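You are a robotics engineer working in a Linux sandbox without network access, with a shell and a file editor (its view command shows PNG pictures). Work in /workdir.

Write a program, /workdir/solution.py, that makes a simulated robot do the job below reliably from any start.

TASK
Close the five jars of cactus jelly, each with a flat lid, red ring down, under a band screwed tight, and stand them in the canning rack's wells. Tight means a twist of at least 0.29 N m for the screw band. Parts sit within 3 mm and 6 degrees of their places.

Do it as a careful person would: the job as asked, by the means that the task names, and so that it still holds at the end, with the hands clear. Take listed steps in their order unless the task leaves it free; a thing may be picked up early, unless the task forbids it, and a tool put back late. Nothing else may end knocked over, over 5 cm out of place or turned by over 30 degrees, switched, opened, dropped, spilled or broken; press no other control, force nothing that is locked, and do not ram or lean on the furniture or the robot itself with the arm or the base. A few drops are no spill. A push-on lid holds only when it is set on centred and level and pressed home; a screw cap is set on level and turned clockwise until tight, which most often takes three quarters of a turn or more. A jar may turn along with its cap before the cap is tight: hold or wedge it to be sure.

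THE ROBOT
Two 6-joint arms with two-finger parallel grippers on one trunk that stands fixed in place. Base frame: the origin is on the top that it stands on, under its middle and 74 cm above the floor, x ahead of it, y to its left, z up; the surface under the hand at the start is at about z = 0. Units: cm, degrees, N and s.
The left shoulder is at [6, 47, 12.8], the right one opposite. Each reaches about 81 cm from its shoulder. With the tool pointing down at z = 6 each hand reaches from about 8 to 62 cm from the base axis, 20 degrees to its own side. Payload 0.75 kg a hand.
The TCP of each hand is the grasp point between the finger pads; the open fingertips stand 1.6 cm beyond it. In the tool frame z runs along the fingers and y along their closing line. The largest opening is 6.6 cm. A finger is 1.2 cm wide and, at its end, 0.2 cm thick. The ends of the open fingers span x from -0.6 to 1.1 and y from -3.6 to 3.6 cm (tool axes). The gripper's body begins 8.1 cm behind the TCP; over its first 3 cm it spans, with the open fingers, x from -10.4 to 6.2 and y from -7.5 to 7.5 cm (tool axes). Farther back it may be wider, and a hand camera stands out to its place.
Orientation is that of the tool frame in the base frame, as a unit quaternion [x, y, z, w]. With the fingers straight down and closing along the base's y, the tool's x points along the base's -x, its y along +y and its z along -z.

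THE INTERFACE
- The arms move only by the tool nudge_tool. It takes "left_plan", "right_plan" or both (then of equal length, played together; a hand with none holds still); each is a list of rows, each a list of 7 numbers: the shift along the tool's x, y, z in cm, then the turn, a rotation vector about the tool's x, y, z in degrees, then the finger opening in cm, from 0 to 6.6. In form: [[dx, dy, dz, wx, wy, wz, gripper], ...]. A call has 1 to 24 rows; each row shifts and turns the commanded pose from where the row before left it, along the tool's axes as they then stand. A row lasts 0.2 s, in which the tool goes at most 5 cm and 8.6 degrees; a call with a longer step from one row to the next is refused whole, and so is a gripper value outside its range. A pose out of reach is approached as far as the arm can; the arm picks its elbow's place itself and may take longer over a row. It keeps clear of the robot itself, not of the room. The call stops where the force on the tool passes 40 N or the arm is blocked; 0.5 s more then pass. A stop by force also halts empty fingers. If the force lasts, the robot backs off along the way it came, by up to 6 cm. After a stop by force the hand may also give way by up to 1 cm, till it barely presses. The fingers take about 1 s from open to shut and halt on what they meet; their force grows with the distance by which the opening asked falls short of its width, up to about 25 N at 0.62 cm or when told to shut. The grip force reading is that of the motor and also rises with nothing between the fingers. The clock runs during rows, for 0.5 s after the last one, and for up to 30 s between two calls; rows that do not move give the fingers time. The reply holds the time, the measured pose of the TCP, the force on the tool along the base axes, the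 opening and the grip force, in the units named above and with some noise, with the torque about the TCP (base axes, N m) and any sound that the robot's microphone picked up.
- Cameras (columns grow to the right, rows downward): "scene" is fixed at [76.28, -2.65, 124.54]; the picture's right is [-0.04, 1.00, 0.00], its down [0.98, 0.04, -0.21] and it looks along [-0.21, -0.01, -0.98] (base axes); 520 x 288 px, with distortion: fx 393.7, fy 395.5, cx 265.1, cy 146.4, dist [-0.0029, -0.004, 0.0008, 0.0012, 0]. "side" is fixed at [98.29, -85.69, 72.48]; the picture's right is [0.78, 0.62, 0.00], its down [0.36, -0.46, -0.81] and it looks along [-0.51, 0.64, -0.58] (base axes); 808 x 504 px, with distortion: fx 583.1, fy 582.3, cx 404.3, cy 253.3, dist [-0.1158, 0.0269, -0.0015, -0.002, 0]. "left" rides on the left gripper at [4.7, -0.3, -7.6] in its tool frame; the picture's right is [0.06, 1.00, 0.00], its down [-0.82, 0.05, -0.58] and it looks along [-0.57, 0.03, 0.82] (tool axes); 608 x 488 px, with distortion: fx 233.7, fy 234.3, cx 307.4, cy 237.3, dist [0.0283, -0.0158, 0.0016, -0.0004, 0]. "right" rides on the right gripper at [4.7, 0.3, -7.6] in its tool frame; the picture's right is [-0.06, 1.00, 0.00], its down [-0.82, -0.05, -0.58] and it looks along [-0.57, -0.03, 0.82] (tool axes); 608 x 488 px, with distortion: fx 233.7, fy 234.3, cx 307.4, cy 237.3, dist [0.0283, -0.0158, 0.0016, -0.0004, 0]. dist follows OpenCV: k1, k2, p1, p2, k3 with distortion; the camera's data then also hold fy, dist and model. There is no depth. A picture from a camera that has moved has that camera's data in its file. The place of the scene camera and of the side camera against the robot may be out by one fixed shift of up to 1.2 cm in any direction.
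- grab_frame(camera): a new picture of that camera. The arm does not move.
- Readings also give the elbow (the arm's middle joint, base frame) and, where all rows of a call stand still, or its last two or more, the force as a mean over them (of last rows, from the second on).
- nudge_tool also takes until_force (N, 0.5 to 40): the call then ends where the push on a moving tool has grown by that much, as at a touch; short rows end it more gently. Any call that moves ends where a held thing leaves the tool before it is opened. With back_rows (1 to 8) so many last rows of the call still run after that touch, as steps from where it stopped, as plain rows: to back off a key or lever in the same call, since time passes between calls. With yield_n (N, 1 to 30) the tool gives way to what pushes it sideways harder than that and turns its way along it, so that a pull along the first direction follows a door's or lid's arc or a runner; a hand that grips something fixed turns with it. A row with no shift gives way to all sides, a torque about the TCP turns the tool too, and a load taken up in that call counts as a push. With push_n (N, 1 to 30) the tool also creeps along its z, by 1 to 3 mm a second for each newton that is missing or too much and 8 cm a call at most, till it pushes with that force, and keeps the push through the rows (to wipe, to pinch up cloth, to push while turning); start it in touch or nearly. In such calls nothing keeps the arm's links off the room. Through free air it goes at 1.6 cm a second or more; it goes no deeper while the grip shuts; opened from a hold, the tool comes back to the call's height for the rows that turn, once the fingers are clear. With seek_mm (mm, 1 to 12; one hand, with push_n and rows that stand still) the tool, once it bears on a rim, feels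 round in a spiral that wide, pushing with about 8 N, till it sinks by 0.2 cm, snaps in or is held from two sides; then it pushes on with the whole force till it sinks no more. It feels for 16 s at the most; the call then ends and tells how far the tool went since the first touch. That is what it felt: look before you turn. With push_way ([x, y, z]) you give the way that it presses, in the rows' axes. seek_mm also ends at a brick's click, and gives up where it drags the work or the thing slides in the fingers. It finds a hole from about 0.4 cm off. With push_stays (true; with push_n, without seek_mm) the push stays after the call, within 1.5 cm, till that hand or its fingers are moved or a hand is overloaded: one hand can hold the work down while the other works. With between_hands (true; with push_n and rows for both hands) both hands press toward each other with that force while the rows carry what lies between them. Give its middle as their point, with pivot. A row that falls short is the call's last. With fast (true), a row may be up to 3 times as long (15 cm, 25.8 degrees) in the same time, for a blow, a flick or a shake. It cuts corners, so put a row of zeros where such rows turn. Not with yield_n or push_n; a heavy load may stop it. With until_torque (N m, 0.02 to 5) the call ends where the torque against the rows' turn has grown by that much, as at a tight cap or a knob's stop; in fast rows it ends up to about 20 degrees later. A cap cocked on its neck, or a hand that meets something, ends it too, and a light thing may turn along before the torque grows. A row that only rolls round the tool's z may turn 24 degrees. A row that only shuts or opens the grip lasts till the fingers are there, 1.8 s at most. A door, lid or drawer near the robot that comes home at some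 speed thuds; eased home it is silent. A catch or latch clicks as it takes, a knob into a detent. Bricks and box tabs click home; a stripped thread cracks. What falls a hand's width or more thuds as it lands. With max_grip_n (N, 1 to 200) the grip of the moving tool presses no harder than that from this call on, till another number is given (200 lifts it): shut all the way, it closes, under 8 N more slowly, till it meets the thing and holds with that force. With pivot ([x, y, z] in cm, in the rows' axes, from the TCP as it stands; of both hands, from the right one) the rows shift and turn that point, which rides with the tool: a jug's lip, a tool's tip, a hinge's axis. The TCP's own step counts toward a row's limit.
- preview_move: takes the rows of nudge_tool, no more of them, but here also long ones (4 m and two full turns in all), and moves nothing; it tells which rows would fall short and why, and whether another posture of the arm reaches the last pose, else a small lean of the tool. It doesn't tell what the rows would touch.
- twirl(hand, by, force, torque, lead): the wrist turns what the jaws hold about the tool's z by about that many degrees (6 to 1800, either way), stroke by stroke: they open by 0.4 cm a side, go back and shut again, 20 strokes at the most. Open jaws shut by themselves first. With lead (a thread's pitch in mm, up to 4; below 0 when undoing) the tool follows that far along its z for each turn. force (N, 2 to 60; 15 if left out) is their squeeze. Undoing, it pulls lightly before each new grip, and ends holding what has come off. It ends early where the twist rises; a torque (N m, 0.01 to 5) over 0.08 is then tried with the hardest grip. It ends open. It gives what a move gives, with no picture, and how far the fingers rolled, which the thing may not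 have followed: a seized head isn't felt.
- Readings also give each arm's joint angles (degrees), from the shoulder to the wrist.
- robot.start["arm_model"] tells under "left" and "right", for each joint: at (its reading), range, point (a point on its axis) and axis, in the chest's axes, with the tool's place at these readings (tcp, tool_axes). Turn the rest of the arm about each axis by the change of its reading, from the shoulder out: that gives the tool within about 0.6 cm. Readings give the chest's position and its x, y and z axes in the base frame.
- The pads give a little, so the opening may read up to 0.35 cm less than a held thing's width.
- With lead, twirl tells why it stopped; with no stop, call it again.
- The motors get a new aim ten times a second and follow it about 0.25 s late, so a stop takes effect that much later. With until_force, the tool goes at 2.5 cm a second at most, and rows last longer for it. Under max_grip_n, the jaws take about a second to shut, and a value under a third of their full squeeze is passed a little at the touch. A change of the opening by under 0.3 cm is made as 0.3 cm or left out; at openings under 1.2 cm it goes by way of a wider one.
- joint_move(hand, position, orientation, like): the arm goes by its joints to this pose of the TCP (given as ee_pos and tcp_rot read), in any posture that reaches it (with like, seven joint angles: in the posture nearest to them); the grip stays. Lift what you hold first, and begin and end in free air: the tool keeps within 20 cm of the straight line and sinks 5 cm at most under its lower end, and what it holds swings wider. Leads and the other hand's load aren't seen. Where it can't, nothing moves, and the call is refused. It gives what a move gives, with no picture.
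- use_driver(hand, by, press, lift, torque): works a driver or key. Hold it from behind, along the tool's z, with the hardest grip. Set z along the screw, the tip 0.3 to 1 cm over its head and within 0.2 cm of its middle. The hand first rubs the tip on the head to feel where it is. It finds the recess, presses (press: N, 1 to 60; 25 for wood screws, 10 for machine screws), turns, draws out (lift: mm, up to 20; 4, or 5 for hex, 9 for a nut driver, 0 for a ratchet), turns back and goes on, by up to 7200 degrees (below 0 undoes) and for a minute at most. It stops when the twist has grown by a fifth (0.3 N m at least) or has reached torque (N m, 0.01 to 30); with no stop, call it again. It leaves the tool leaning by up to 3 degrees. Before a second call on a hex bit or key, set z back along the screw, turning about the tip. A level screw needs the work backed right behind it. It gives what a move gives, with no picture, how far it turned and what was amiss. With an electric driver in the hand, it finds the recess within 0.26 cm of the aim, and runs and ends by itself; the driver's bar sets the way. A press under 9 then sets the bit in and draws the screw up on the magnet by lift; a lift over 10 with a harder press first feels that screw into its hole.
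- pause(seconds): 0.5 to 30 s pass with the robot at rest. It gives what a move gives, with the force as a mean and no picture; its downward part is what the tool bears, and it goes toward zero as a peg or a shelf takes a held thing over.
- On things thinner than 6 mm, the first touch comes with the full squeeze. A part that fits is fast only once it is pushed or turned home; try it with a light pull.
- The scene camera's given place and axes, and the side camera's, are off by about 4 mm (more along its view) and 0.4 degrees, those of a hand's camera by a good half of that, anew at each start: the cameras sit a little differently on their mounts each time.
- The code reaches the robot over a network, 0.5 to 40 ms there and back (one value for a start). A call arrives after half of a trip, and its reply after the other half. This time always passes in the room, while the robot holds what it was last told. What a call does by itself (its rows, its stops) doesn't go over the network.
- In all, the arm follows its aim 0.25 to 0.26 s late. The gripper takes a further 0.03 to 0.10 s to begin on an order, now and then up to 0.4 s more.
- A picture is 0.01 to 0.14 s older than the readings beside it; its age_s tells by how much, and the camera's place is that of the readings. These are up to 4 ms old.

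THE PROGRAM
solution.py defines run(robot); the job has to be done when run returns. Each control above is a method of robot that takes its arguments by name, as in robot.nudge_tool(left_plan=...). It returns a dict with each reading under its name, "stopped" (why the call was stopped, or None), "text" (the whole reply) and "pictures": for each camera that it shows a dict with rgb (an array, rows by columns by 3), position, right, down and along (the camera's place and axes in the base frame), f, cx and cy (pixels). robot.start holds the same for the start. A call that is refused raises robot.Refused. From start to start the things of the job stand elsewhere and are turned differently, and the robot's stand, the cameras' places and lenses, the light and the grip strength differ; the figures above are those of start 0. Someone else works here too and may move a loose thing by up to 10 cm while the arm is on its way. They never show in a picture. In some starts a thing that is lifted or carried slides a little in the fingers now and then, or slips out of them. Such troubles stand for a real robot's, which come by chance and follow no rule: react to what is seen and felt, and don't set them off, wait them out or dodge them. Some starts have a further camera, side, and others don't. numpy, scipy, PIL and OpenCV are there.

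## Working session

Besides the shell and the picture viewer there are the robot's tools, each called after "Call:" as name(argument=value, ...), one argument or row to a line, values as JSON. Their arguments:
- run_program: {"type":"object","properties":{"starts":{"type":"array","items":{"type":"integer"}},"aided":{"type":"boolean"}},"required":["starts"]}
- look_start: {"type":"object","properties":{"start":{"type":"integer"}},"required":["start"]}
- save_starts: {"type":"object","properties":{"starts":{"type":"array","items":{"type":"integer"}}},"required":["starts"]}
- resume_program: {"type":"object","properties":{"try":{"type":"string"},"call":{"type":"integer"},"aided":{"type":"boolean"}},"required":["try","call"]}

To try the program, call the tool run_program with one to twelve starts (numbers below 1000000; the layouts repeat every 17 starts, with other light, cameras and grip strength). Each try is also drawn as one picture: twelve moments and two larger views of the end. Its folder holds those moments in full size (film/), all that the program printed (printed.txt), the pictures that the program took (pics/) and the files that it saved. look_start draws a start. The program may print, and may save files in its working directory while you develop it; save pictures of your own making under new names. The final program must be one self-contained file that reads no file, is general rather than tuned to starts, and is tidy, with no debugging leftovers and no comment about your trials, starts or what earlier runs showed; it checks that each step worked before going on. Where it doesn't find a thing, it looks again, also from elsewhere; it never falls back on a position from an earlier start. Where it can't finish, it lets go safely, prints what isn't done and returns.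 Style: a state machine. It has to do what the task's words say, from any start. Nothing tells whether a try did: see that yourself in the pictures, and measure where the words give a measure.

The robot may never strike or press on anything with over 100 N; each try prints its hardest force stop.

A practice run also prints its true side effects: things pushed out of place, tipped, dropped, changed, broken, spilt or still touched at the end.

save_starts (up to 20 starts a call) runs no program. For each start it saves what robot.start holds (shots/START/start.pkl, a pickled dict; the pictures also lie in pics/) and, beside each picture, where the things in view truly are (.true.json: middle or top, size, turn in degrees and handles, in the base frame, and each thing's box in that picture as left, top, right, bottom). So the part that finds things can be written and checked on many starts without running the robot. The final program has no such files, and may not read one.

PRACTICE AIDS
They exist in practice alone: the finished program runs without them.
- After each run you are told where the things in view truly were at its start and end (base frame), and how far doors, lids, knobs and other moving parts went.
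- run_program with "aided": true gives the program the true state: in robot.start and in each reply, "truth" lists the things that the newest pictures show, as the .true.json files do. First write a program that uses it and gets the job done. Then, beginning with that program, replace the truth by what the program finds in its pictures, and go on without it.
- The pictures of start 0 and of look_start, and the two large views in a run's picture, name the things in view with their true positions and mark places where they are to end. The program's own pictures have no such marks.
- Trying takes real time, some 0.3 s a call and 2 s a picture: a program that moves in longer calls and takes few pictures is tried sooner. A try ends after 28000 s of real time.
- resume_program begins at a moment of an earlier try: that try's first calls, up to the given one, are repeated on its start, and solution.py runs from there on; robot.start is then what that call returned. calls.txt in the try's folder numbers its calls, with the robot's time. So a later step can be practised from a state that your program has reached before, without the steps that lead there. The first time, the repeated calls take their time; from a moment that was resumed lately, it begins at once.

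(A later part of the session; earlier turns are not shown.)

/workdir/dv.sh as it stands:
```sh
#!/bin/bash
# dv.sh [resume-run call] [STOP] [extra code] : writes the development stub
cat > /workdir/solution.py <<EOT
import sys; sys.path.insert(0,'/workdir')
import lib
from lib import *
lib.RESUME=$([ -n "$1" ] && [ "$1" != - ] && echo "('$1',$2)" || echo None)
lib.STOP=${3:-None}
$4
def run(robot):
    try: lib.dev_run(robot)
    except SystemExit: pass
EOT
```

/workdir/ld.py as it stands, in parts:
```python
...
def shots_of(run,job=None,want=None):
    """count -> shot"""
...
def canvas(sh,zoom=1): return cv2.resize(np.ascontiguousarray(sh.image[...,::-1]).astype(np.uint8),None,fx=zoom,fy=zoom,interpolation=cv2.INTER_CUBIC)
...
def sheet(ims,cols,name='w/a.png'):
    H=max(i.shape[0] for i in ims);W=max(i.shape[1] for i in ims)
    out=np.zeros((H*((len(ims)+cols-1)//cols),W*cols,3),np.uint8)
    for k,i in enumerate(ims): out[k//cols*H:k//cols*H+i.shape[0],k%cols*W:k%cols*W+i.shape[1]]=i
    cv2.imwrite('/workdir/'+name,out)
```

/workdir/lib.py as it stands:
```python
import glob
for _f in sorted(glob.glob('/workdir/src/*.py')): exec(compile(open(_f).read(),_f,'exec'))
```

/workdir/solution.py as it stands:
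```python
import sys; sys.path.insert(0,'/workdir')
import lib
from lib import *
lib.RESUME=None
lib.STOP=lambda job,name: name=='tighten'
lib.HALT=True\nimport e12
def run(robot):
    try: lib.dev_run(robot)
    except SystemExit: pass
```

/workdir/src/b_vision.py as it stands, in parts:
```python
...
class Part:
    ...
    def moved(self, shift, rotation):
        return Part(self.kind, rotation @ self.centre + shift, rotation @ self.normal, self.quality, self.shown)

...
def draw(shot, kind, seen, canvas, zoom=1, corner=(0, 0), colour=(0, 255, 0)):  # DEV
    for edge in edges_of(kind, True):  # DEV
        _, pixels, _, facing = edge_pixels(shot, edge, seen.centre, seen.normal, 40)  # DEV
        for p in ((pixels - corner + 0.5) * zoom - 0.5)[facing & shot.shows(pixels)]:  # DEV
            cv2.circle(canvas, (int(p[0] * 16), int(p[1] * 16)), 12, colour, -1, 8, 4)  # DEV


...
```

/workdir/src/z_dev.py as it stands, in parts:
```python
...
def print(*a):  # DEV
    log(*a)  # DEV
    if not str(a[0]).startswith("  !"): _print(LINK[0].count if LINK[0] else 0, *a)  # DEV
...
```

Call:
run_program(
  starts=[0,4,7,11,15,10,16],
  aided=true,
)

```text
start 0: the program crashed; ended at 0 s after 0 calls; force stops 0; side effects: none; picture: runs/081_start0/film.png
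truly, at the start (base frame, cm): canning rack middle [45.5, -4.0, 1.9], turned 92.0 degrees; jelly jar middle [60.8, -47.2, 5.8], turned -63.0 degrees; flat lid middle [59.2, 17.0, 2.4], turned 89.0 degrees; jelly jar middle [55.9, -27.6, 5.8], turned 163.0 degrees; flat lid middle [59.3, 27.4, 2.4], turned 89.0 degrees; jelly jar middle [45.8, -31.3, 5.8], turned 0.0 degrees; flat lid middle [59.4, 37.8, 2.4], turned 89.0 degrees; jelly jar middle [32.1, -56.2, 3.4], turned 2.0 degrees; flat lid middle [59.5, 48.2, 2.4], turned 89.0 degrees; jelly jar middle [35.0, -34.8, 5.8], turned -8.0 degrees; flat lid middle [48.2, 22.3, 2.4], turned 89.0 degrees; screw band middle [37.2, 17.2, 1.8], turned 89.0 degrees; screw band middle [35.6, 28.2, 1.8], turned -80.0 degrees; screw band middle [37.4, 38.0, 1.8], turned 89.0 degrees; screw band middle [32.9, 51.1, 1.5], turned 91.0 degrees; screw band middle [48.4, 44.2, 1.8], turned 45.0 degrees
truly, at the end (base frame, cm): canning rack middle [45.5, -4.0, 1.9], turned 92.0 degrees; jelly jar middle [60.8, -47.2, 5.8], turned -63.0 degrees; flat lid middle [59.2, 17.0, 2.4], turned 89.0 degrees; jelly jar middle [55.9, -27.6, 5.8], turned 163.0 degrees; flat lid middle [59.3, 27.4, 2.4], turned 89.0 degrees; jelly jar middle [45.8, -31.3, 5.8], turned 0.0 degrees; flat lid middle [59.4, 37.8, 2.4], turned 89.0 degrees; jelly jar middle [32.1, -56.2, 3.4], turned 2.0 degrees; flat lid middle [59.5, 48.2, 2.4], turned 89.0 degrees; jelly jar middle [35.0, -34.8, 5.8], turned -8.0 degrees; flat lid middle [48.2, 22.3, 2.4], turned 89.0 degrees; screw band middle [37.2, 17.2, 1.8], turned 89.0 degrees; screw band middle [35.6, 28.2, 1.8], turned -80.0 degrees; screw band middle [37.4, 38.0, 1.8], turned 89.0 degrees; screw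 band middle [32.9, 51.1, 1.5], turned 91.0 degrees; screw band middle [48.4, 44.2, 1.8], turned 45.0 degrees
Traceback (most recent call last):
  File "solution.py", line 6
    lib.HALT=True\nimport e12
                  ^
SyntaxError: unexpected character after line continuation character

start 4: the program crashed; ended at 0 s after 0 calls; force stops 0; side effects: none; picture: runs/081_start4/film.png
truly, at the start (base frame, cm): canning rack middle [48.2, -8.7, 1.9], turned 89.0 degrees; jelly jar middle [50.2, -28.9, 5.8], turned -85.0 degrees; flat lid middle [62.1, 10.5, 2.4], turned 88.0 degrees; jelly jar middle [43.3, -47.5, 5.8], turned -151.0 degrees; flat lid middle [62.5, 20.8, 2.4], turned 88.0 degrees; jelly jar middle [67.0, -29.1, 5.8], turned -114.0 degrees; flat lid middle [63.0, 31.2, 2.4], turned 88.0 degrees; jelly jar middle [64.4, -62.7, 3.4], turned 6.0 degrees; flat lid middle [63.4, 41.6, 2.4], turned 88.0 degrees; jelly jar middle [40.5, -29.8, 5.8], turned -89.0 degrees; flat lid middle [51.3, 16.1, 2.4], turned 88.0 degrees; screw band middle [40.1, 11.4, 1.8], turned 88.0 degrees; screw band middle [42.7, 20.8, 1.8], turned 170.0 degrees; screw band middle [41.0, 32.1, 1.8], turned 88.0 degrees; screw band middle [38.7, 43.9, 1.8], turned -144.0 degrees; screw band middle [52.4, 47.4, 1.6], turned -34.0 degrees
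truly, at the end (base frame, cm): canning rack middle [48.2, -8.7, 1.9], turned 89.0 degrees; jelly jar middle [50.2, -28.9, 5.8], turned -85.0 degrees; flat lid middle [62.1, 10.5, 2.4], turned 88.0 degrees; jelly jar middle [43.3, -47.5, 5.8], turned -151.0 degrees; flat lid middle [62.5, 20.8, 2.4], turned 88.0 degrees; jelly jar middle [67.0, -29.1, 5.8], turned -114.0 degrees; flat lid middle [63.0, 31.2, 2.4], turned 88.0 degrees; jelly jar middle [64.4, -62.7, 3.4], turned 6.0 degrees; flat lid middle [63.4, 41.6, 2.4], turned 88.0 degrees; jelly jar middle [40.5, -29.8, 5.8], turned -89.0 degrees; flat lid middle [51.3, 16.1, 2.4], turned 88.0 degrees; screw band middle [40.1, 11.4, 1.8], turned 88.0 degrees; screw band middle [42.7, 20.8, 1.8], turned 170.0 degrees; screw band middle [41.0, 32.1, 1.8], turned 88.0 degrees; screw band middle [38.7, 43.9, 1.8], turned -144.0 degrees; screw band middle [52.4, 47.4, 1.6], turned -34.0 degrees
Traceback (most recent call last):
  File "solution.py", line 6
    lib.HALT=True\nimport e12
                  ^
SyntaxError: unexpected character after line continuation character

start 7: the program crashed; ended at 0 s after 0 calls; force stops 0; side effects: none; picture: runs/081_start7/film.png
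truly, at the start (base frame, cm): canning rack middle [49.3, -11.5, 1.9], turned 84.0 degrees; jelly jar middle [52.9, -35.5, 5.8], turned 135.0 degrees; flat lid middle [62.4, 11.2, 2.4], turned 88.0 degrees; jelly jar middle [67.9, -33.0, 5.8], turned -100.0 degrees; flat lid middle [62.7, 21.6, 2.4], turned 88.0 degrees; jelly jar middle [51.3, -53.7, 5.8], turned 16.0 degrees; flat lid middle [63.0, 32.0, 2.4], turned 88.0 degrees; jelly jar middle [42.1, -47.2, 5.8], turned 172.0 degrees; flat lid middle [63.3, 42.4, 2.4], turned 88.0 degrees; jelly jar middle [28.3, -37.9, 3.4], turned 91.0 degrees; flat lid middle [51.6, 16.7, 2.4], turned 88.0 degrees; screw band middle [39.5, 34.6, 1.8], turned 151.0 degrees; screw band middle [40.3, 13.5, 1.8], turned 47.0 degrees; screw band middle [50.6, 26.4, 1.8], turned 11.0 degrees; screw band middle [51.4, 47.2, 1.8], turned -169.0 degrees; screw band middle [52.2, 37.5, 1.8], turned 88.0 degrees
truly, at the end (base frame, cm): canning rack middle [49.3, -11.5, 1.9], turned 84.0 degrees; jelly jar middle [52.9, -35.5, 5.8], turned 135.0 degrees; flat lid middle [62.4, 11.2, 2.4], turned 88.0 degrees; jelly jar middle [67.9, -33.0, 5.8], turned -100.0 degrees; flat lid middle [62.7, 21.6, 2.4], turned 88.0 degrees; jelly jar middle [51.3, -53.7, 5.8], turned 16.0 degrees; flat lid middle [63.0, 32.0, 2.4], turned 88.0 degrees; jelly jar middle [42.1, -47.2, 5.8], turned 172.0 degrees; flat lid middle [63.3, 42.4, 2.4], turned 88.0 degrees; jelly jar middle [28.3, -37.9, 3.4], turned 91.0 degrees; flat lid middle [51.6, 16.7, 2.4], turned 88.0 degrees; screw band middle [39.5, 34.6, 1.8], turned 151.0 degrees; screw band middle [40.3, 13.5, 1.8], turned 47.0 degrees; screw band middle [50.6, 26.4, 1.8], turned 11.0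 degrees; screw band middle [51.4, 47.2, 1.8], turned -169.0 degrees; screw band middle [52.2, 37.5, 1.8], turned 88.0 degrees
Traceback (most recent call last):
  File "solution.py", line 6
    lib.HALT=True\nimport e12
                  ^
SyntaxError: unexpected character after line continuation character

start 11: the program crashed; ended at 0 s after 0 calls; force stops 0; side effects: none; picture: runs/081_start11/film.png
truly, at the start (base frame, cm): canning rack middle [53.7, -10.9, 1.9], turned 87.0 degrees; jelly jar middle [64.4, -48.0, 5.8], turned 137.0 degrees; flat lid middle [65.1, 10.1, 2.4], turned 91.0 degrees; jelly jar middle [59.3, -36.6, 5.8], turned 138.0 degrees; flat lid middle [65.0, 20.5, 2.4], turned 91.0 degrees; jelly jar middle [51.9, -53.3, 5.8], turned -60.0 degrees; flat lid middle [64.9, 30.9, 2.4], turned 91.0 degrees; jelly jar middle [27.3, -53.0, 3.4], turned 97.0 degrees; flat lid middle [64.7, 41.3, 2.4], turned 91.0 degrees; jelly jar middle [41.9, -37.3, 5.8], turned 129.0 degrees; flat lid middle [54.0, 15.2, 2.4], turned 91.0 degrees; screw band middle [43.1, 9.8, 1.8], turned 91.0 degrees; screw band middle [43.0, 20.2, 1.8], turned 91.0 degrees; screw band middle [42.9, 30.6, 1.8], turned 91.0 degrees; screw band middle [39.1, 45.8, 1.5], turned -143.0 degrees; screw band middle [52.1, 43.3, 1.8], turned -2.0 degrees
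truly, at the end (base frame, cm): canning rack middle [53.7, -10.9, 1.9], turned 87.0 degrees; jelly jar middle [64.4, -48.0, 5.8], turned 137.0 degrees; flat lid middle [65.1, 10.1, 2.4], turned 91.0 degrees; jelly jar middle [59.3, -36.6, 5.8], turned 138.0 degrees; flat lid middle [65.0, 20.5, 2.4], turned 91.0 degrees; jelly jar middle [51.9, -53.3, 5.8], turned -60.0 degrees; flat lid middle [64.9, 30.9, 2.4], turned 91.0 degrees; jelly jar middle [27.3, -53.0, 3.4], turned 97.0 degrees; flat lid middle [64.7, 41.3, 2.4], turned 91.0 degrees; jelly jar middle [41.9, -37.3, 5.8], turned 129.0 degrees; flat lid middle [54.0, 15.2, 2.4], turned 91.0 degrees; screw band middle [43.1, 9.8, 1.8], turned 91.0 degrees; screw band middle [43.0, 20.2, 1.8], turned 91.0 degrees; screw band middle [42.9, 30.6, 1.8], turned 91.0 degrees; screw band middle [39.1, 45.8, 1.5], turned -143.0 degrees; screw band middle [52.1, 43.3, 1.8], turned -2.0 degrees
Traceback (most recent call last):
  File "solution.py", line 6
    lib.HALT=True\nimport e12
                  ^
SyntaxError: unexpected character after line continuation character

start 15: the program crashed; ended at 0 s after 0 calls; force stops 0; side effects: none; picture: runs/081_start15/film.png
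truly, at the start (base frame, cm): canning rack middle [47.9, -4.5, 1.9], turned 91.0 degrees; jelly jar middle [31.8, -34.9, 5.8], turned 115.0 degrees; flat lid middle [60.5, 16.0, 2.4], turned 92.0 degrees; jelly jar middle [47.0, -23.3, 5.8], turned -22.0 degrees; flat lid middle [60.1, 26.4, 2.4], turned 92.0 degrees; jelly jar middle [56.6, -48.6, 5.8], turned -134.0 degrees; flat lid middle [59.6, 36.8, 2.4], turned 92.0 degrees; jelly jar middle [44.9, -58.4, 3.4], turned -177.0 degrees; flat lid middle [59.2, 47.2, 2.4], turned 92.0 degrees; jelly jar middle [33.1, -58.5, 3.4], turned 1.0 degrees; flat lid middle [49.3, 20.7, 2.4], turned 92.0 degrees; screw band middle [38.5, 15.0, 1.8], turned 92.0 degrees; screw band middle [38.1, 25.4, 1.8], turned 92.0 degrees; screw band middle [37.8, 38.3, 1.8], turned 86.0 degrees; screw band middle [30.8, 51.1, 1.4], turned -2.0 degrees; screw band middle [41.9, 49.5, 1.8], turned 66.0 degrees
truly, at the end (base frame, cm): canning rack middle [47.9, -4.5, 1.9], turned 91.0 degrees; jelly jar middle [31.8, -34.9, 5.8], turned 115.0 degrees; flat lid middle [60.5, 16.0, 2.4], turned 92.0 degrees; jelly jar middle [47.0, -23.3, 5.8], turned -22.0 degrees; flat lid middle [60.1, 26.4, 2.4], turned 92.0 degrees; jelly jar middle [56.6, -48.6, 5.8], turned -134.0 degrees; flat lid middle [59.6, 36.8, 2.4], turned 92.0 degrees; jelly jar middle [44.9, -58.4, 3.4], turned -177.0 degrees; flat lid middle [59.2, 47.2, 2.4], turned 92.0 degrees; jelly jar middle [33.1, -58.5, 3.4], turned 1.0 degrees; flat lid middle [49.3, 20.7, 2.4], turned 92.0 degrees; screw band middle [38.5, 15.0, 1.8], turned 92.0 degrees; screw band middle [38.1, 25.4, 1.8], turned 92.0 degrees; screw band middle [37.8, 38.3, 1.8], turned 86.0 degrees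; screw band middle [30.8, 51.1, 1.4], turned -2.0 degrees; screw band middle [41.9, 49.5, 1.8], turned 66.0 degrees
Traceback (most recent call last):
  File "solution.py", line 6
    lib.HALT=True\nimport e12
                  ^
SyntaxError: unexpected character after line continuation character

start 10: the program crashed; ended at 0 s after 0 calls; force stops 0; side effects: none; picture: runs/081_start10/film.png
truly, at the start (base frame, cm): canning rack middle [54.2, -10.1, 1.9], turned -92.0 degrees; jelly jar middle [51.4, -40.3, 5.8], turned -9.0 degrees; flat lid middle [62.5, 12.6, 2.4], turned 89.0 degrees; jelly jar middle [66.1, -33.6, 5.8], turned -104.0 degrees; flat lid middle [62.7, 23.0, 2.4], turned 89.0 degrees; jelly jar middle [50.6, -28.2, 5.8], turned -177.0 degrees; flat lid middle [62.8, 33.4, 2.4], turned 89.0 degrees; jelly jar middle [48.5, -52.7, 5.8], turned -41.0 degrees; flat lid middle [63.0, 43.8, 2.4], turned 89.0 degrees; jelly jar middle [39.7, -29.9, 5.8], turned 45.0 degrees; flat lid middle [51.6, 18.0, 2.4], turned 89.0 degrees; screw band middle [40.5, 12.9, 1.8], turned 89.0 degrees; screw band middle [37.3, 22.1, 1.8], turned -100.0 degrees; screw band middle [51.7, 30.5, 1.8], turned 68.0 degrees; screw band middle [37.9, 46.8, 1.7], turned 27.0 degrees; screw band middle [53.0, 42.6, 1.8], turned -62.0 degrees
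truly, at the end (base frame, cm): canning rack middle [54.2, -10.1, 1.9], turned -92.0 degrees; jelly jar middle [51.4, -40.3, 5.8], turned -9.0 degrees; flat lid middle [62.5, 12.6, 2.4], turned 89.0 degrees; jelly jar middle [66.1, -33.6, 5.8], turned -104.0 degrees; flat lid middle [62.7, 23.0, 2.4], turned 89.0 degrees; jelly jar middle [50.6, -28.2, 5.8], turned -177.0 degrees; flat lid middle [62.8, 33.4, 2.4], turned 89.0 degrees; jelly jar middle [48.5, -52.7, 5.8], turned -41.0 degrees; flat lid middle [63.0, 43.8, 2.4], turned 89.0 degrees; jelly jar middle [39.7, -29.9, 5.8], turned 45.0 degrees; flat lid middle [51.6, 18.0, 2.4], turned 89.0 degrees; screw band middle [40.5, 12.9, 1.8], turned 89.0 degrees; screw band middle [37.3, 22.1, 1.8], turned -100.0 degrees; screw band middle [51.7, 30.5, 1.8], turned 68.0 degrees; screw band middle [37.9, 46.8, 1.7], turned 27.0 degrees; screw band middle [53.0, 42.6, 1.8], turned -62.0 degrees
Traceback (most recent call last):
  File "solution.py", line 6
    lib.HALT=True\nimport e12
                  ^
SyntaxError: unexpected character after line continuation character

start 16: the program crashed; ended at 0 s after 0 calls; force stops 0; side effects: none; picture: runs/081_start16/film.png
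truly, at the start (base frame, cm): canning rack middle [48.7, -11.3, 1.9], turned 92.0 degrees; jelly jar middle [55.6, -53.9, 5.8], turned 127.0 degrees; flat lid middle [62.5, 8.7, 2.4], turned 88.0 degrees; jelly jar middle [69.2, -29.4, 5.8], turned 64.0 degrees; flat lid middle [62.9, 19.1, 2.4], turned 88.0 degrees; jelly jar middle [59.1, -32.8, 5.8], turned -78.0 degrees; flat lid middle [63.3, 29.5, 2.4], turned 88.0 degrees; jelly jar middle [37.7, -51.6, 5.8], turned -97.0 degrees; flat lid middle [63.7, 39.9, 2.4], turned 88.0 degrees; jelly jar middle [44.3, -39.1, 5.8], turned 75.0 degrees; flat lid middle [51.7, 14.3, 2.4], turned 88.0 degrees; screw band middle [40.5, 9.6, 1.8], turned 88.0 degrees; screw band middle [38.5, 21.0, 1.8], turned 85.0 degrees; screw band middle [41.1, 31.7, 1.8], turned 89.0 degrees; screw band middle [38.9, 42.1, 1.8], turned -118.0 degrees; screw band middle [53.3, 45.3, 1.7], turned 24.0 degrees
truly, at the end (base frame, cm): canning rack middle [48.7, -11.3, 1.9], turned 92.0 degrees; jelly jar middle [55.6, -53.9, 5.8], turned 127.0 degrees; flat lid middle [62.5, 8.7, 2.4], turned 88.0 degrees; jelly jar middle [69.2, -29.4, 5.8], turned 64.0 degrees; flat lid middle [62.9, 19.1, 2.4], turned 88.0 degrees; jelly jar middle [59.1, -32.8, 5.8], turned -78.0 degrees; flat lid middle [63.3, 29.5, 2.4], turned 88.0 degrees; jelly jar middle [37.7, -51.6, 5.8], turned -97.0 degrees; flat lid middle [63.7, 39.9, 2.4], turned 88.0 degrees; jelly jar middle [44.3, -39.1, 5.8], turned 75.0 degrees; flat lid middle [51.7, 14.3, 2.4], turned 88.0 degrees; screw band middle [40.5, 9.6, 1.8], turned 88.0 degrees; screw band middle [38.5, 21.0, 1.8], turned 85.0 degrees; screw band middle [41.1, 31.7, 1.8], turned 89.0 degrees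; screw band middle [38.9, 42.1, 1.8], turned -118.0 degrees; screw band middle [53.3, 45.3, 1.7], turned 24.0 degrees
Traceback (most recent call last):
  File "solution.py", line 6
    lib.HALT=True\nimport e12
                  ^
SyntaxError: unexpected character after line continuation character
```

```bash
cd /workdir; sed -i 's/^\$4$/$(printf "%b" "$4")/' dv.sh; echo 'cd /workdir && python -c "import runpy; runpy.run_path(\"solution.py\"); print(\"stub ok\")"' >> dv.sh; ./dv.sh - - "lambda job,name: name=='tighten'" "lib.HALT=True\nimport e12"
```

```text
stub ok
```

Call:
run_program(
  starts=[0,4,7,11,10],
  aided=true,
)

```text
start 0: the program ran to its end; ended at 138 s after 74 calls; force stops 0; side effects: cj jar3 is still touched; picture: runs/082_start0/film.png
truly, at the start (base frame, cm): canning rack middle [45.5, -4.0, 1.9], turned 92.0 degrees; jelly jar middle [60.8, -47.2, 5.8], turned -63.0 degrees; flat lid middle [59.2, 17.0, 2.4], turned 89.0 degrees; jelly jar middle [55.9, -27.6, 5.8], turned 163.0 degrees; flat lid middle [59.3, 27.4, 2.4], turned 89.0 degrees; jelly jar middle [45.8, -31.3, 5.8], turned 0.0 degrees; flat lid middle [59.4, 37.8, 2.4], turned 89.0 degrees; jelly jar middle [32.1, -56.2, 3.4], turned 2.0 degrees; flat lid middle [59.5, 48.2, 2.4], turned 89.0 degrees; jelly jar middle [35.0, -34.8, 5.8], turned -8.0 degrees; flat lid middle [48.2, 22.3, 2.4], turned 89.0 degrees; screw band middle [37.2, 17.2, 1.8], turned 89.0 degrees; screw band middle [35.6, 28.2, 1.8], turned -80.0 degrees; screw band middle [37.4, 38.0, 1.8], turned 89.0 degrees; screw band middle [32.9, 51.1, 1.5], turned 91.0 degrees; screw band middle [48.4, 44.2, 1.8], turned 45.0 degrees
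truly, at the end (base frame, cm): canning rack middle [45.5, -4.0, 1.9], turned 92.0 degrees; jelly jar middle [60.8, -47.2, 5.8], turned -63.0 degrees; flat lid middle [59.2, 17.0, 2.4], turned 89.0 degrees; jelly jar middle [55.9, -27.6, 5.8], turned 163.0 degrees; flat lid middle [59.3, 27.4, 2.4], turned 89.0 degrees; jelly jar middle [45.8, -31.3, 5.8], turned 0.0 degrees; flat lid middle [59.4, 37.8, 2.4], turned 89.0 degrees; jelly jar middle [31.8, -54.8, 3.4], turned 8.0 degrees; flat lid middle [59.5, 48.2, 2.4], turned 89.0 degrees; jelly jar middle [35.0, -34.8, 5.8], turned -8.0 degrees; flat lid middle [48.2, 22.3, 2.4], turned 89.0 degrees; screw band middle [37.2, 17.2, 1.8], turned 89.0 degrees; screw band middle [35.6, 28.2, 1.8], turned -80.0 degrees; screw band middle [37.4, 38.0, 1.8], turned 89.0 degrees; screw band middle [32.9, 51.1, 1.5], turned 91.0 degrees; screw band middle [48.4, 44.2, 1.8], turned 45.0 degrees
74 Trouble: stopped in row 5 (right hand): the held thing left the tool

start 4: the program ran to its end; ended at 138 s after 70 calls; force stops 0; side effects: cj jar3 is still touched; picture: runs/082_start4/film.png
truly, at the start (base frame, cm): canning rack middle [48.2, -8.7, 1.9], turned 89.0 degrees; jelly jar middle [50.2, -28.9, 5.8], turned -85.0 degrees; flat lid middle [62.1, 10.5, 2.4], turned 88.0 degrees; jelly jar middle [43.3, -47.5, 5.8], turned -151.0 degrees; flat lid middle [62.5, 20.8, 2.4], turned 88.0 degrees; jelly jar middle [67.0, -29.1, 5.8], turned -114.0 degrees; flat lid middle [63.0, 31.2, 2.4], turned 88.0 degrees; jelly jar middle [64.4, -62.7, 3.4], turned 6.0 degrees; flat lid middle [63.4, 41.6, 2.4], turned 88.0 degrees; jelly jar middle [40.5, -29.8, 5.8], turned -89.0 degrees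; flat lid middle [51.3, 16.1, 2.4], turned 88.0 degrees; screw band middle [40.1, 11.4, 1.8], turned 88.0 degrees; screw band middle [42.7, 20.8, 1.8], turned 170.0 degrees; screw band middle [41.0, 32.1, 1.8], turned 88.0 degrees; screw band middle [38.7, 43.9, 1.8], turned -144.0 degrees; screw band middle [52.4, 47.4, 1.6], turned -34.0 degrees
truly, at the end (base frame, cm): canning rack middle [48.2, -8.7, 1.9], turned 89.0 degrees; jelly jar middle [50.2, -28.9, 5.8], turned -85.0 degrees; flat lid middle [62.1, 10.5, 2.4], turned 88.0 degrees; jelly jar middle [43.3, -47.5, 5.8], turned -151.0 degrees; flat lid middle [62.5, 20.8, 2.4], turned 88.0 degrees; jelly jar middle [67.0, -29.1, 5.8], turned -114.0 degrees; flat lid middle [63.0, 31.2, 2.4], turned 88.0 degrees; jelly jar middle [63.7, -59.8, 9.3], turned 75.0 degrees; flat lid middle [63.4, 41.6, 2.4], turned 88.0 degrees; jelly jar middle [40.5, -29.8, 5.8], turned -89.0 degrees; flat lid middle [51.3, 16.1, 2.4], turned 88.0 degrees; screw band middle [40.1, 11.4, 1.8], turned 88.0 degrees; screw band middle [42.7, 20.8, 1.8], turned 170.0 degrees; screw band middle [41.0, 32.1, 1.8], turned 88.0 degrees; screw band middle [38.7, 43.9, 1.8], turned -144.0 degrees; screw band middle [52.4, 47.4, 1.6], turned -34.0 degrees
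70 Trouble: the right hand does not reach [ 62. -48.  14.]

start 7: the program ran to its end; ended at 151 s after 77 calls; force stops 0; side effects: none; picture: runs/082_start7/film.png
truly, at the start (base frame, cm): canning rack middle [49.3, -11.5, 1.9], turned 84.0 degrees; jelly jar middle [52.9, -35.5, 5.8], turned 135.0 degrees; flat lid middle [62.4, 11.2, 2.4], turned 88.0 degrees; jelly jar middle [67.9, -33.0, 5.8], turned -100.0 degrees; flat lid middle [62.7, 21.6, 2.4], turned 88.0 degrees; jelly jar middle [51.3, -53.7, 5.8], turned 16.0 degrees; flat lid middle [63.0, 32.0, 2.4], turned 88.0 degrees; jelly jar middle [42.1, -47.2, 5.8], turned 172.0 degrees; flat lid middle [63.3, 42.4, 2.4], turned 88.0 degrees; jelly jar middle [28.3, -37.9, 3.4], turned 91.0 degrees; flat lid middle [51.6, 16.7, 2.4], turned 88.0 degrees; screw band middle [39.5, 34.6, 1.8], turned 151.0 degrees; screw band middle [40.3, 13.5, 1.8], turned 47.0 degrees; screw band middle [50.6, 26.4, 1.8], turned 11.0 degrees; screw band middle [51.4, 47.2, 1.8], turned -169.0 degrees; screw band middle [52.2, 37.5, 1.8], turned 88.0 degrees
truly, at the end (base frame, cm): canning rack middle [49.3, -11.5, 1.9], turned 84.0 degrees; jelly jar middle [52.9, -35.5, 5.8], turned 135.0 degrees; flat lid middle [62.4, 11.2, 2.4], turned 88.0 degrees; jelly jar middle [67.9, -33.0, 5.8], turned -100.0 degrees; flat lid middle [62.7, 21.6, 2.4], turned 88.0 degrees; jelly jar middle [51.3, -53.7, 5.8], turned 16.0 degrees; flat lid middle [63.0, 32.0, 2.4], turned 88.0 degrees; jelly jar middle [42.1, -47.2, 5.8], turned 172.0 degrees; flat lid middle [63.3, 42.4, 2.4], turned 88.0 degrees; jelly jar middle [28.3, -37.9, 3.4], turned 91.0 degrees; flat lid middle [51.6, 16.7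, 2.4], turned 88.0 degrees; screw band middle [39.5, 34.6, 1.8], turned 151.0 degrees; screw band middle [43.1, 21.8, 1.8], turned 48.0 degrees; screw band middle [50.6, 26.4, 1.8], turned 11.0 degrees; screw band middle [51.4, 47.2, 1.8], turned -169.0 degrees; screw band middle [52.2, 37.5, 1.8], turned 88.0 degrees
77 Trouble: the fingers have missed the band's wall

start 11: the program ran to its end; ended at 209 s after 115 calls; force stops 0; side effects: cj lid4 is still touched; picture: runs/082_start11/film.png
truly, at the start (base frame, cm): canning rack middle [53.7, -10.9, 1.9], turned 87.0 degrees; jelly jar middle [64.4, -48.0, 5.8], turned 137.0 degrees; flat lid middle [65.1, 10.1, 2.4], turned 91.0 degrees; jelly jar middle [59.3, -36.6, 5.8], turned 138.0 degrees; flat lid middle [65.0, 20.5, 2.4], turned 91.0 degrees; jelly jar middle [51.9, -53.3, 5.8], turned -60.0 degrees; flat lid middle [64.9, 30.9, 2.4], turned 91.0 degrees; jelly jar middle [27.3, -53.0, 3.4], turned 97.0 degrees; flat lid middle [64.7, 41.3, 2.4], turned 91.0 degrees; jelly jar middle [41.9, -37.3, 5.8], turned 129.0 degrees; flat lid middle [54.0, 15.2, 2.4], turned 91.0 degrees; screw band middle [43.1, 9.8, 1.8], turned 91.0 degrees; screw band middle [43.0, 20.2, 1.8], turned 91.0 degrees; screw band middle [42.9, 30.6, 1.8], turned 91.0 degrees; screw band middle [39.1, 45.8, 1.5], turned -143.0 degrees; screw band middle [52.1, 43.3, 1.8], turned -2.0 degrees
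truly, at the end (base frame, cm): canning rack middle [53.7, -10.9, 1.9], turned 87.0 degrees; jelly jar middle [64.4, -48.0, 5.8], turned 137.0 degrees; flat lid middle [65.1, 10.1, 2.4], turned 91.0 degrees; jelly jar middle [59.3, -36.6, 5.8], turned 138.0 degrees; flat lid middle [65.0, 20.5, 2.4], turned 91.0 degrees; jelly jar middle [51.9, -53.3, 5.8], turned -60.0 degrees; flat lid middle [64.9, 30.9, 2.4], turned 91.0 degrees; jelly jar middle [27.3, -53.0, 3.4], turned 97.0 degrees; flat lid middle [64.7, 41.3, 2.4], turned 91.0 degrees; jelly jar middle [41.9, -37.3, 5.8], turned 129.0 degrees; flat lid middle [34.5, 47.4, 24.7], turned 118.0 degrees; screw band middle [53.9, 28.8, 1.8], turned 117.0 degrees; screw band middle [43.0, 20.2, 1.8], turned 91.0 degrees; screw band middle [42.9, 30.6, 1.8], turned 91.0 degrees; screw band middle [39.1, 45.8, 1.5], turned -143.0 degrees; screw band middle [52.1, 43.3, 1.8], turned -2.0 degrees
115 Trouble: the jar is not where it was

start 10: the program ran to its end; ended at 256 s after 165 calls; force stops 0; side effects: none; picture: runs/082_start10/film.png
truly, at the start (base frame, cm): canning rack middle [54.2, -10.1, 1.9], turned -92.0 degrees; jelly jar middle [51.4, -40.3, 5.8], turned -9.0 degrees; flat lid middle [62.5, 12.6, 2.4], turned 89.0 degrees; jelly jar middle [66.1, -33.6, 5.8], turned -104.0 degrees; flat lid middle [62.7, 23.0, 2.4], turned 89.0 degrees; jelly jar middle [50.6, -28.2, 5.8], turned -177.0 degrees; flat lid middle [62.8, 33.4, 2.4], turned 89.0 degrees; jelly jar middle [48.5, -52.7, 5.8], turned -41.0 degrees; flat lid middle [63.0, 43.8, 2.4], turned 89.0 degrees; jelly jar middle [39.7, -29.9, 5.8], turned 45.0 degrees; flat lid middle [51.6, 18.0, 2.4],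 turned 89.0 degrees; screw band middle [40.5, 12.9, 1.8], turned 89.0 degrees; screw band middle [37.3, 22.1, 1.8], turned -100.0 degrees; screw band middle [51.7, 30.5, 1.8], turned 68.0 degrees; screw band middle [37.9, 46.8, 1.7], turned 27.0 degrees; screw band middle [53.0, 42.6, 1.8], turned -62.0 degrees
truly, at the end (base frame, cm): canning rack middle [54.2, -10.1, 1.9], turned -92.0 degrees; jelly jar middle [51.4, -40.3, 5.8], turned -9.0 degrees; flat lid middle [62.5, 12.6, 2.4], turned 89.0 degrees; jelly jar middle [66.1, -33.6, 5.8], turned -104.0 degrees; flat lid middle [62.7, 23.0, 2.4], turned 89.0 degrees; jelly jar middle [39.4, 12.1, 5.8], turned -159.0 degrees; flat lid middle [62.8, 33.4, 2.4], turned 89.0 degrees; jelly jar middle [48.5, -52.7, 5.8], turned -41.0 degrees; flat lid middle [63.0, 43.8, 2.4], turned 89.0 degrees; jelly jar middle [39.7, -29.9, 5.8], turned 45.0 degrees; flat lid middle [39.4, 12.1, 10.6], turned 77.0 degrees; screw band middle [42.5, 36.5, 1.8], turned 118.0 degrees; screw band middle [39.4, 12.1, 10.8], turned -106.0 degrees; screw band middle [51.7, 30.5, 1.8], turned 68.0 degrees; screw band middle [37.9, 46.8, 1.7], turned 27.0 degrees; screw band middle [53.0, 42.6, 1.8], turned -62.0 degrees
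```

```bash
cd /workdir; for s in 0 4 7 11; do echo "--- $s"; sed -n '/scene shift/,$p' runs/082_start$s/log.txt | cut -c1-210 | tail -n +4; done; echo; grep -E "under it|Trouble|work shows|set " runs/082_start10/log.txt
```

```text
--- 0
55 new lying jar [ 32.62 -61.1    3.4 ] lean 90.0 q 0.53 1.00 | true [32.1, -56.2, 3.4] d [ 0.39 -0.1  -0.  ] tilt 90
55 == choose_station t 113 real 108
55 station [37.19 16.49  1.  ] 15
55 == next_step t 113 real 109
55 == stand_up t 113 real 109
57 lying lying jar [ 32.64 -60.98   3.4 ] lean 90.0 q 0.63 1.00 | true [32.1, -56.2, 3.4] d [ 0.34  0.02 -0.  ] tilt 90
60 lying lying jar [ 32.36 -61.22   3.4 ] lean 90.0 q 0.48 0.82 | true [32.1, -56.2, 3.4] d [ 0.2  -0.22  0.  ] tilt 90
72 at [ 0.03 -0.07  0.05] [ 5.5 -5.6 -0.7] [-30.25   2.31 128.22   2.48  49.83  57.79] [0. 0. 0.]
73 w 6.06 6.9
74   ! stop 74 ['right_ee_pos: [32.07, -60.42, 4.22]', 'right_contact_force: [2.5, 0.4, 0.8]', 'right_gripper_width: 5.67', 'right_elbow: [11.19, -49.8, 42.79]', "right joints allow a turn about the tool's z of
74 Trouble: stopped in row 5 (right hand): the held thing left the tool
--- 4
53 new lying jar [ 63.62 -68.29   3.4 ] lean 90.0 q 0.56 1.00 | true [64.4, -62.7, 3.4] d [-1.29 -0.81 -0.  ] tilt 90
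53 == choose_station t 110 real 106
53 station [37.84  9.61  1.  ] 15
53 == next_step t 110 real 106
53 == stand_up t 110 real 106
55 lying lying jar [ 63.75 -68.12   3.4 ] lean 90.0 q 0.64 1.00 | true [64.4, -62.7, 3.4] d [-1.19 -0.65 -0.  ] tilt 90
59 lying lying jar [ 63.69 -68.06   3.4 ] lean 90.0 q 0.62 0.77 | true [64.4, -62.7, 3.4] d [-1.2  -0.58  0.  ] tilt 90
64 at [ 0.03  0.1  -0.09] [12.5 -5.3 -2.7] [-19.64  49.67  50.5   -0.19  61.46  65.82] [ -8.57 -13.92  -1.13]
65 w 6.37 9.3
66 w 6.34 8.6 [13.9 -4.2 -1.7]
68 hold jar q 0.50 0.55 moved [-0.03  0.47 -0.37] 1.8 w 6.3 31.4 ahead/up [-0.51  2.08] True
68 hold jar [ 61.51 -61.06   9.36] lean 35.2 q 0.50 0.55 | true [63.2, -57.5, 5.6] d [-1.09 -0.86 -0.16] tilt 35
70 hold jar q 0.10 0.77 moved [ 0.07 -1.14 -0.39] 7.6 w 6.21 29.5 ahead/up [0.6  1.68] True
70 hold jar q 0.32 0.88 moved [ 0.06  0.79 -0.64] 43.5 w 6.21 29.5 ahead/up [-1.27  1.43] True
70 hold jar [ 61.6  -60.57  13.49] lean 17.3 q 0.32 0.88 | true [63.7, -59.8, 9.3] d [-0.89 -1.51 -0.39] tilt 13
70 == put_on_board t 138 real 131
70 Trouble: the right hand does not reach [ 62. -48.  14.]
--- 7
71 == choose_station t 139 real 128
71 station [38.65 10.26  1.  ] 14
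71 == next_step t 139 real 129
71 == take_band t 139 real 129
74 examine band [40.41 15.53  2.8 ] lean 0.5 q 0.72 0.93 | true [41.3, 16.6, 1.8] d [-0.88 -1.06  0.17] tilt 0
77 w 0.0
77 Trouble: the fingers have missed the band's wall
--- 11
63 new lid [64.91 10.13  2.68] lean 1.1 q 0.65 1.00 | true [65.1, 10.1, 2.4] d [-0.19  0.03  0.1 ] tilt 0
84 == choose_station t 163 real 143
84 station [42.8   8.93  1.  ] 14
84 == next_step t 163 real 143
84 == take_band t 163 real 143
87 examine band [42.95  9.94  2.74] lean 0.6 q 0.62 1.00 | true [43.1, 9.8, 1.8] d [-0.14  0.15  0.11] tilt 0
92 hold band q 0.88 0.59 moved [-0.06  0.19  0.03] 0.7 w 0.86 26.1 ahead/up [0.25 0.58] True
92 hold band [42.83 10.15  5.89] lean 1.3 q 0.88 0.59 | true [43.0, 10.1, 5.0] d [-0.16  0.07  0.06] tilt 0
92 == put_aside t 176 real 153
96 hold band q 0.78 0.59 moved [0.02 0.02 0.01] 1.2 w 0.86 25.9 ahead/up [0.26 0.5 ] True
96 hold band [53.76 28.74  5.56] lean 1.4 q 0.78 0.59 | true [54.0, 28.7, 4.6] d [-0.25  0.02  0.13] tilt 1
101 == next_step t 189 real 165
101 == take_lid t 189 real 165
104 examine lid [53.84 15.25  2.69] lean 0.5 q 0.73 1.00 | true [54.0, 15.2, 2.4] d [-0.16  0.05  0.11] tilt 0
109 at [-0.03  0.11 -0.15] [ 8.1 -4.9 -3.2]
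112 hold lid q 0.48 0.78 moved [ 0.05 -0.02  0.03] 0.7 w 6.27 7.0 ahead/up [-1.42  1.4 ] True
112 hold lid [54.13 15.21  5.87] lean 1.0 q 0.48 0.78 | true [54.3, 15.2, 5.6] d [-0.16  0.01  0.09] tilt 1
112 == next_step t 202 real 180
112 == take_jar t 202 real 180
115 examine jar [ 57.67 -35.11  13.79] lean 15.8 q 0.22 0.59 | true [59.3, -36.6, 5.8] d [-1.43  0.2   3.38] tilt 0
115 Trouble: the jar is not where it was

114 work shows jar off 0.16 rise 0.17 lean 0.5
117 under it [0.12 0.15 0.06] q 0.74 0.24
129 work shows lid off 0.03 rise 0.30 lean 0.3
140 under it [ 0.05 -0.09  0.23] q 0.60 0.31
149 set [0. 0. 0.] [ 0.11 -0.03  1.62] 3.7 [ 1.  -0.2  3.3]
152 under it [0.06 0.09 0.22] q 0.56 0.34
159 set [0. 0. 0.] [-0.01 -0.01  1.36] 0.1 [ 1.1 -1.3  4. ]
165 work shows band off 0.24 rise 1.08 lean 0.3
```

```bash
cd /workdir; cat > t55.py <<'EOF'
from ld import *
import sys
ims=[]
for spec in sys.argv[3:]:
    run,calls=spec.split(':'); S=shots_of(run)
    if '-' in calls: a,b=map(int,calls.split('-')); cs=[c for c in S if a<=c<=b]
    else: cs=[int(c) for c in calls.split(',')]
    for c in cs:
        sh=S[c]; im=canvas(sh)
        if sh.held: draw(sh,sh.held.kind,sh.held.moved(*sh.tool),im)
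        im[sh.clear==0]=(im[sh.clear==0]*0.7).astype(np.uint8)
        z=float(sys.argv[2]); im=cv2.resize(im,None,fx=z,fy=z,interpolation=cv2.INTER_AREA)
        cv2.putText(im,run[-8:]+':%d'%c,(3,14),0,0.5,(0,255,0),1); ims.append(im)
sheet(ims,int(sys.argv[1]))
EOF
python t55.py 4 0.7 082_start4:59,68,70 082_start0:60 082_start7:51-71 082_start11:115
```

```text
(no output)
```

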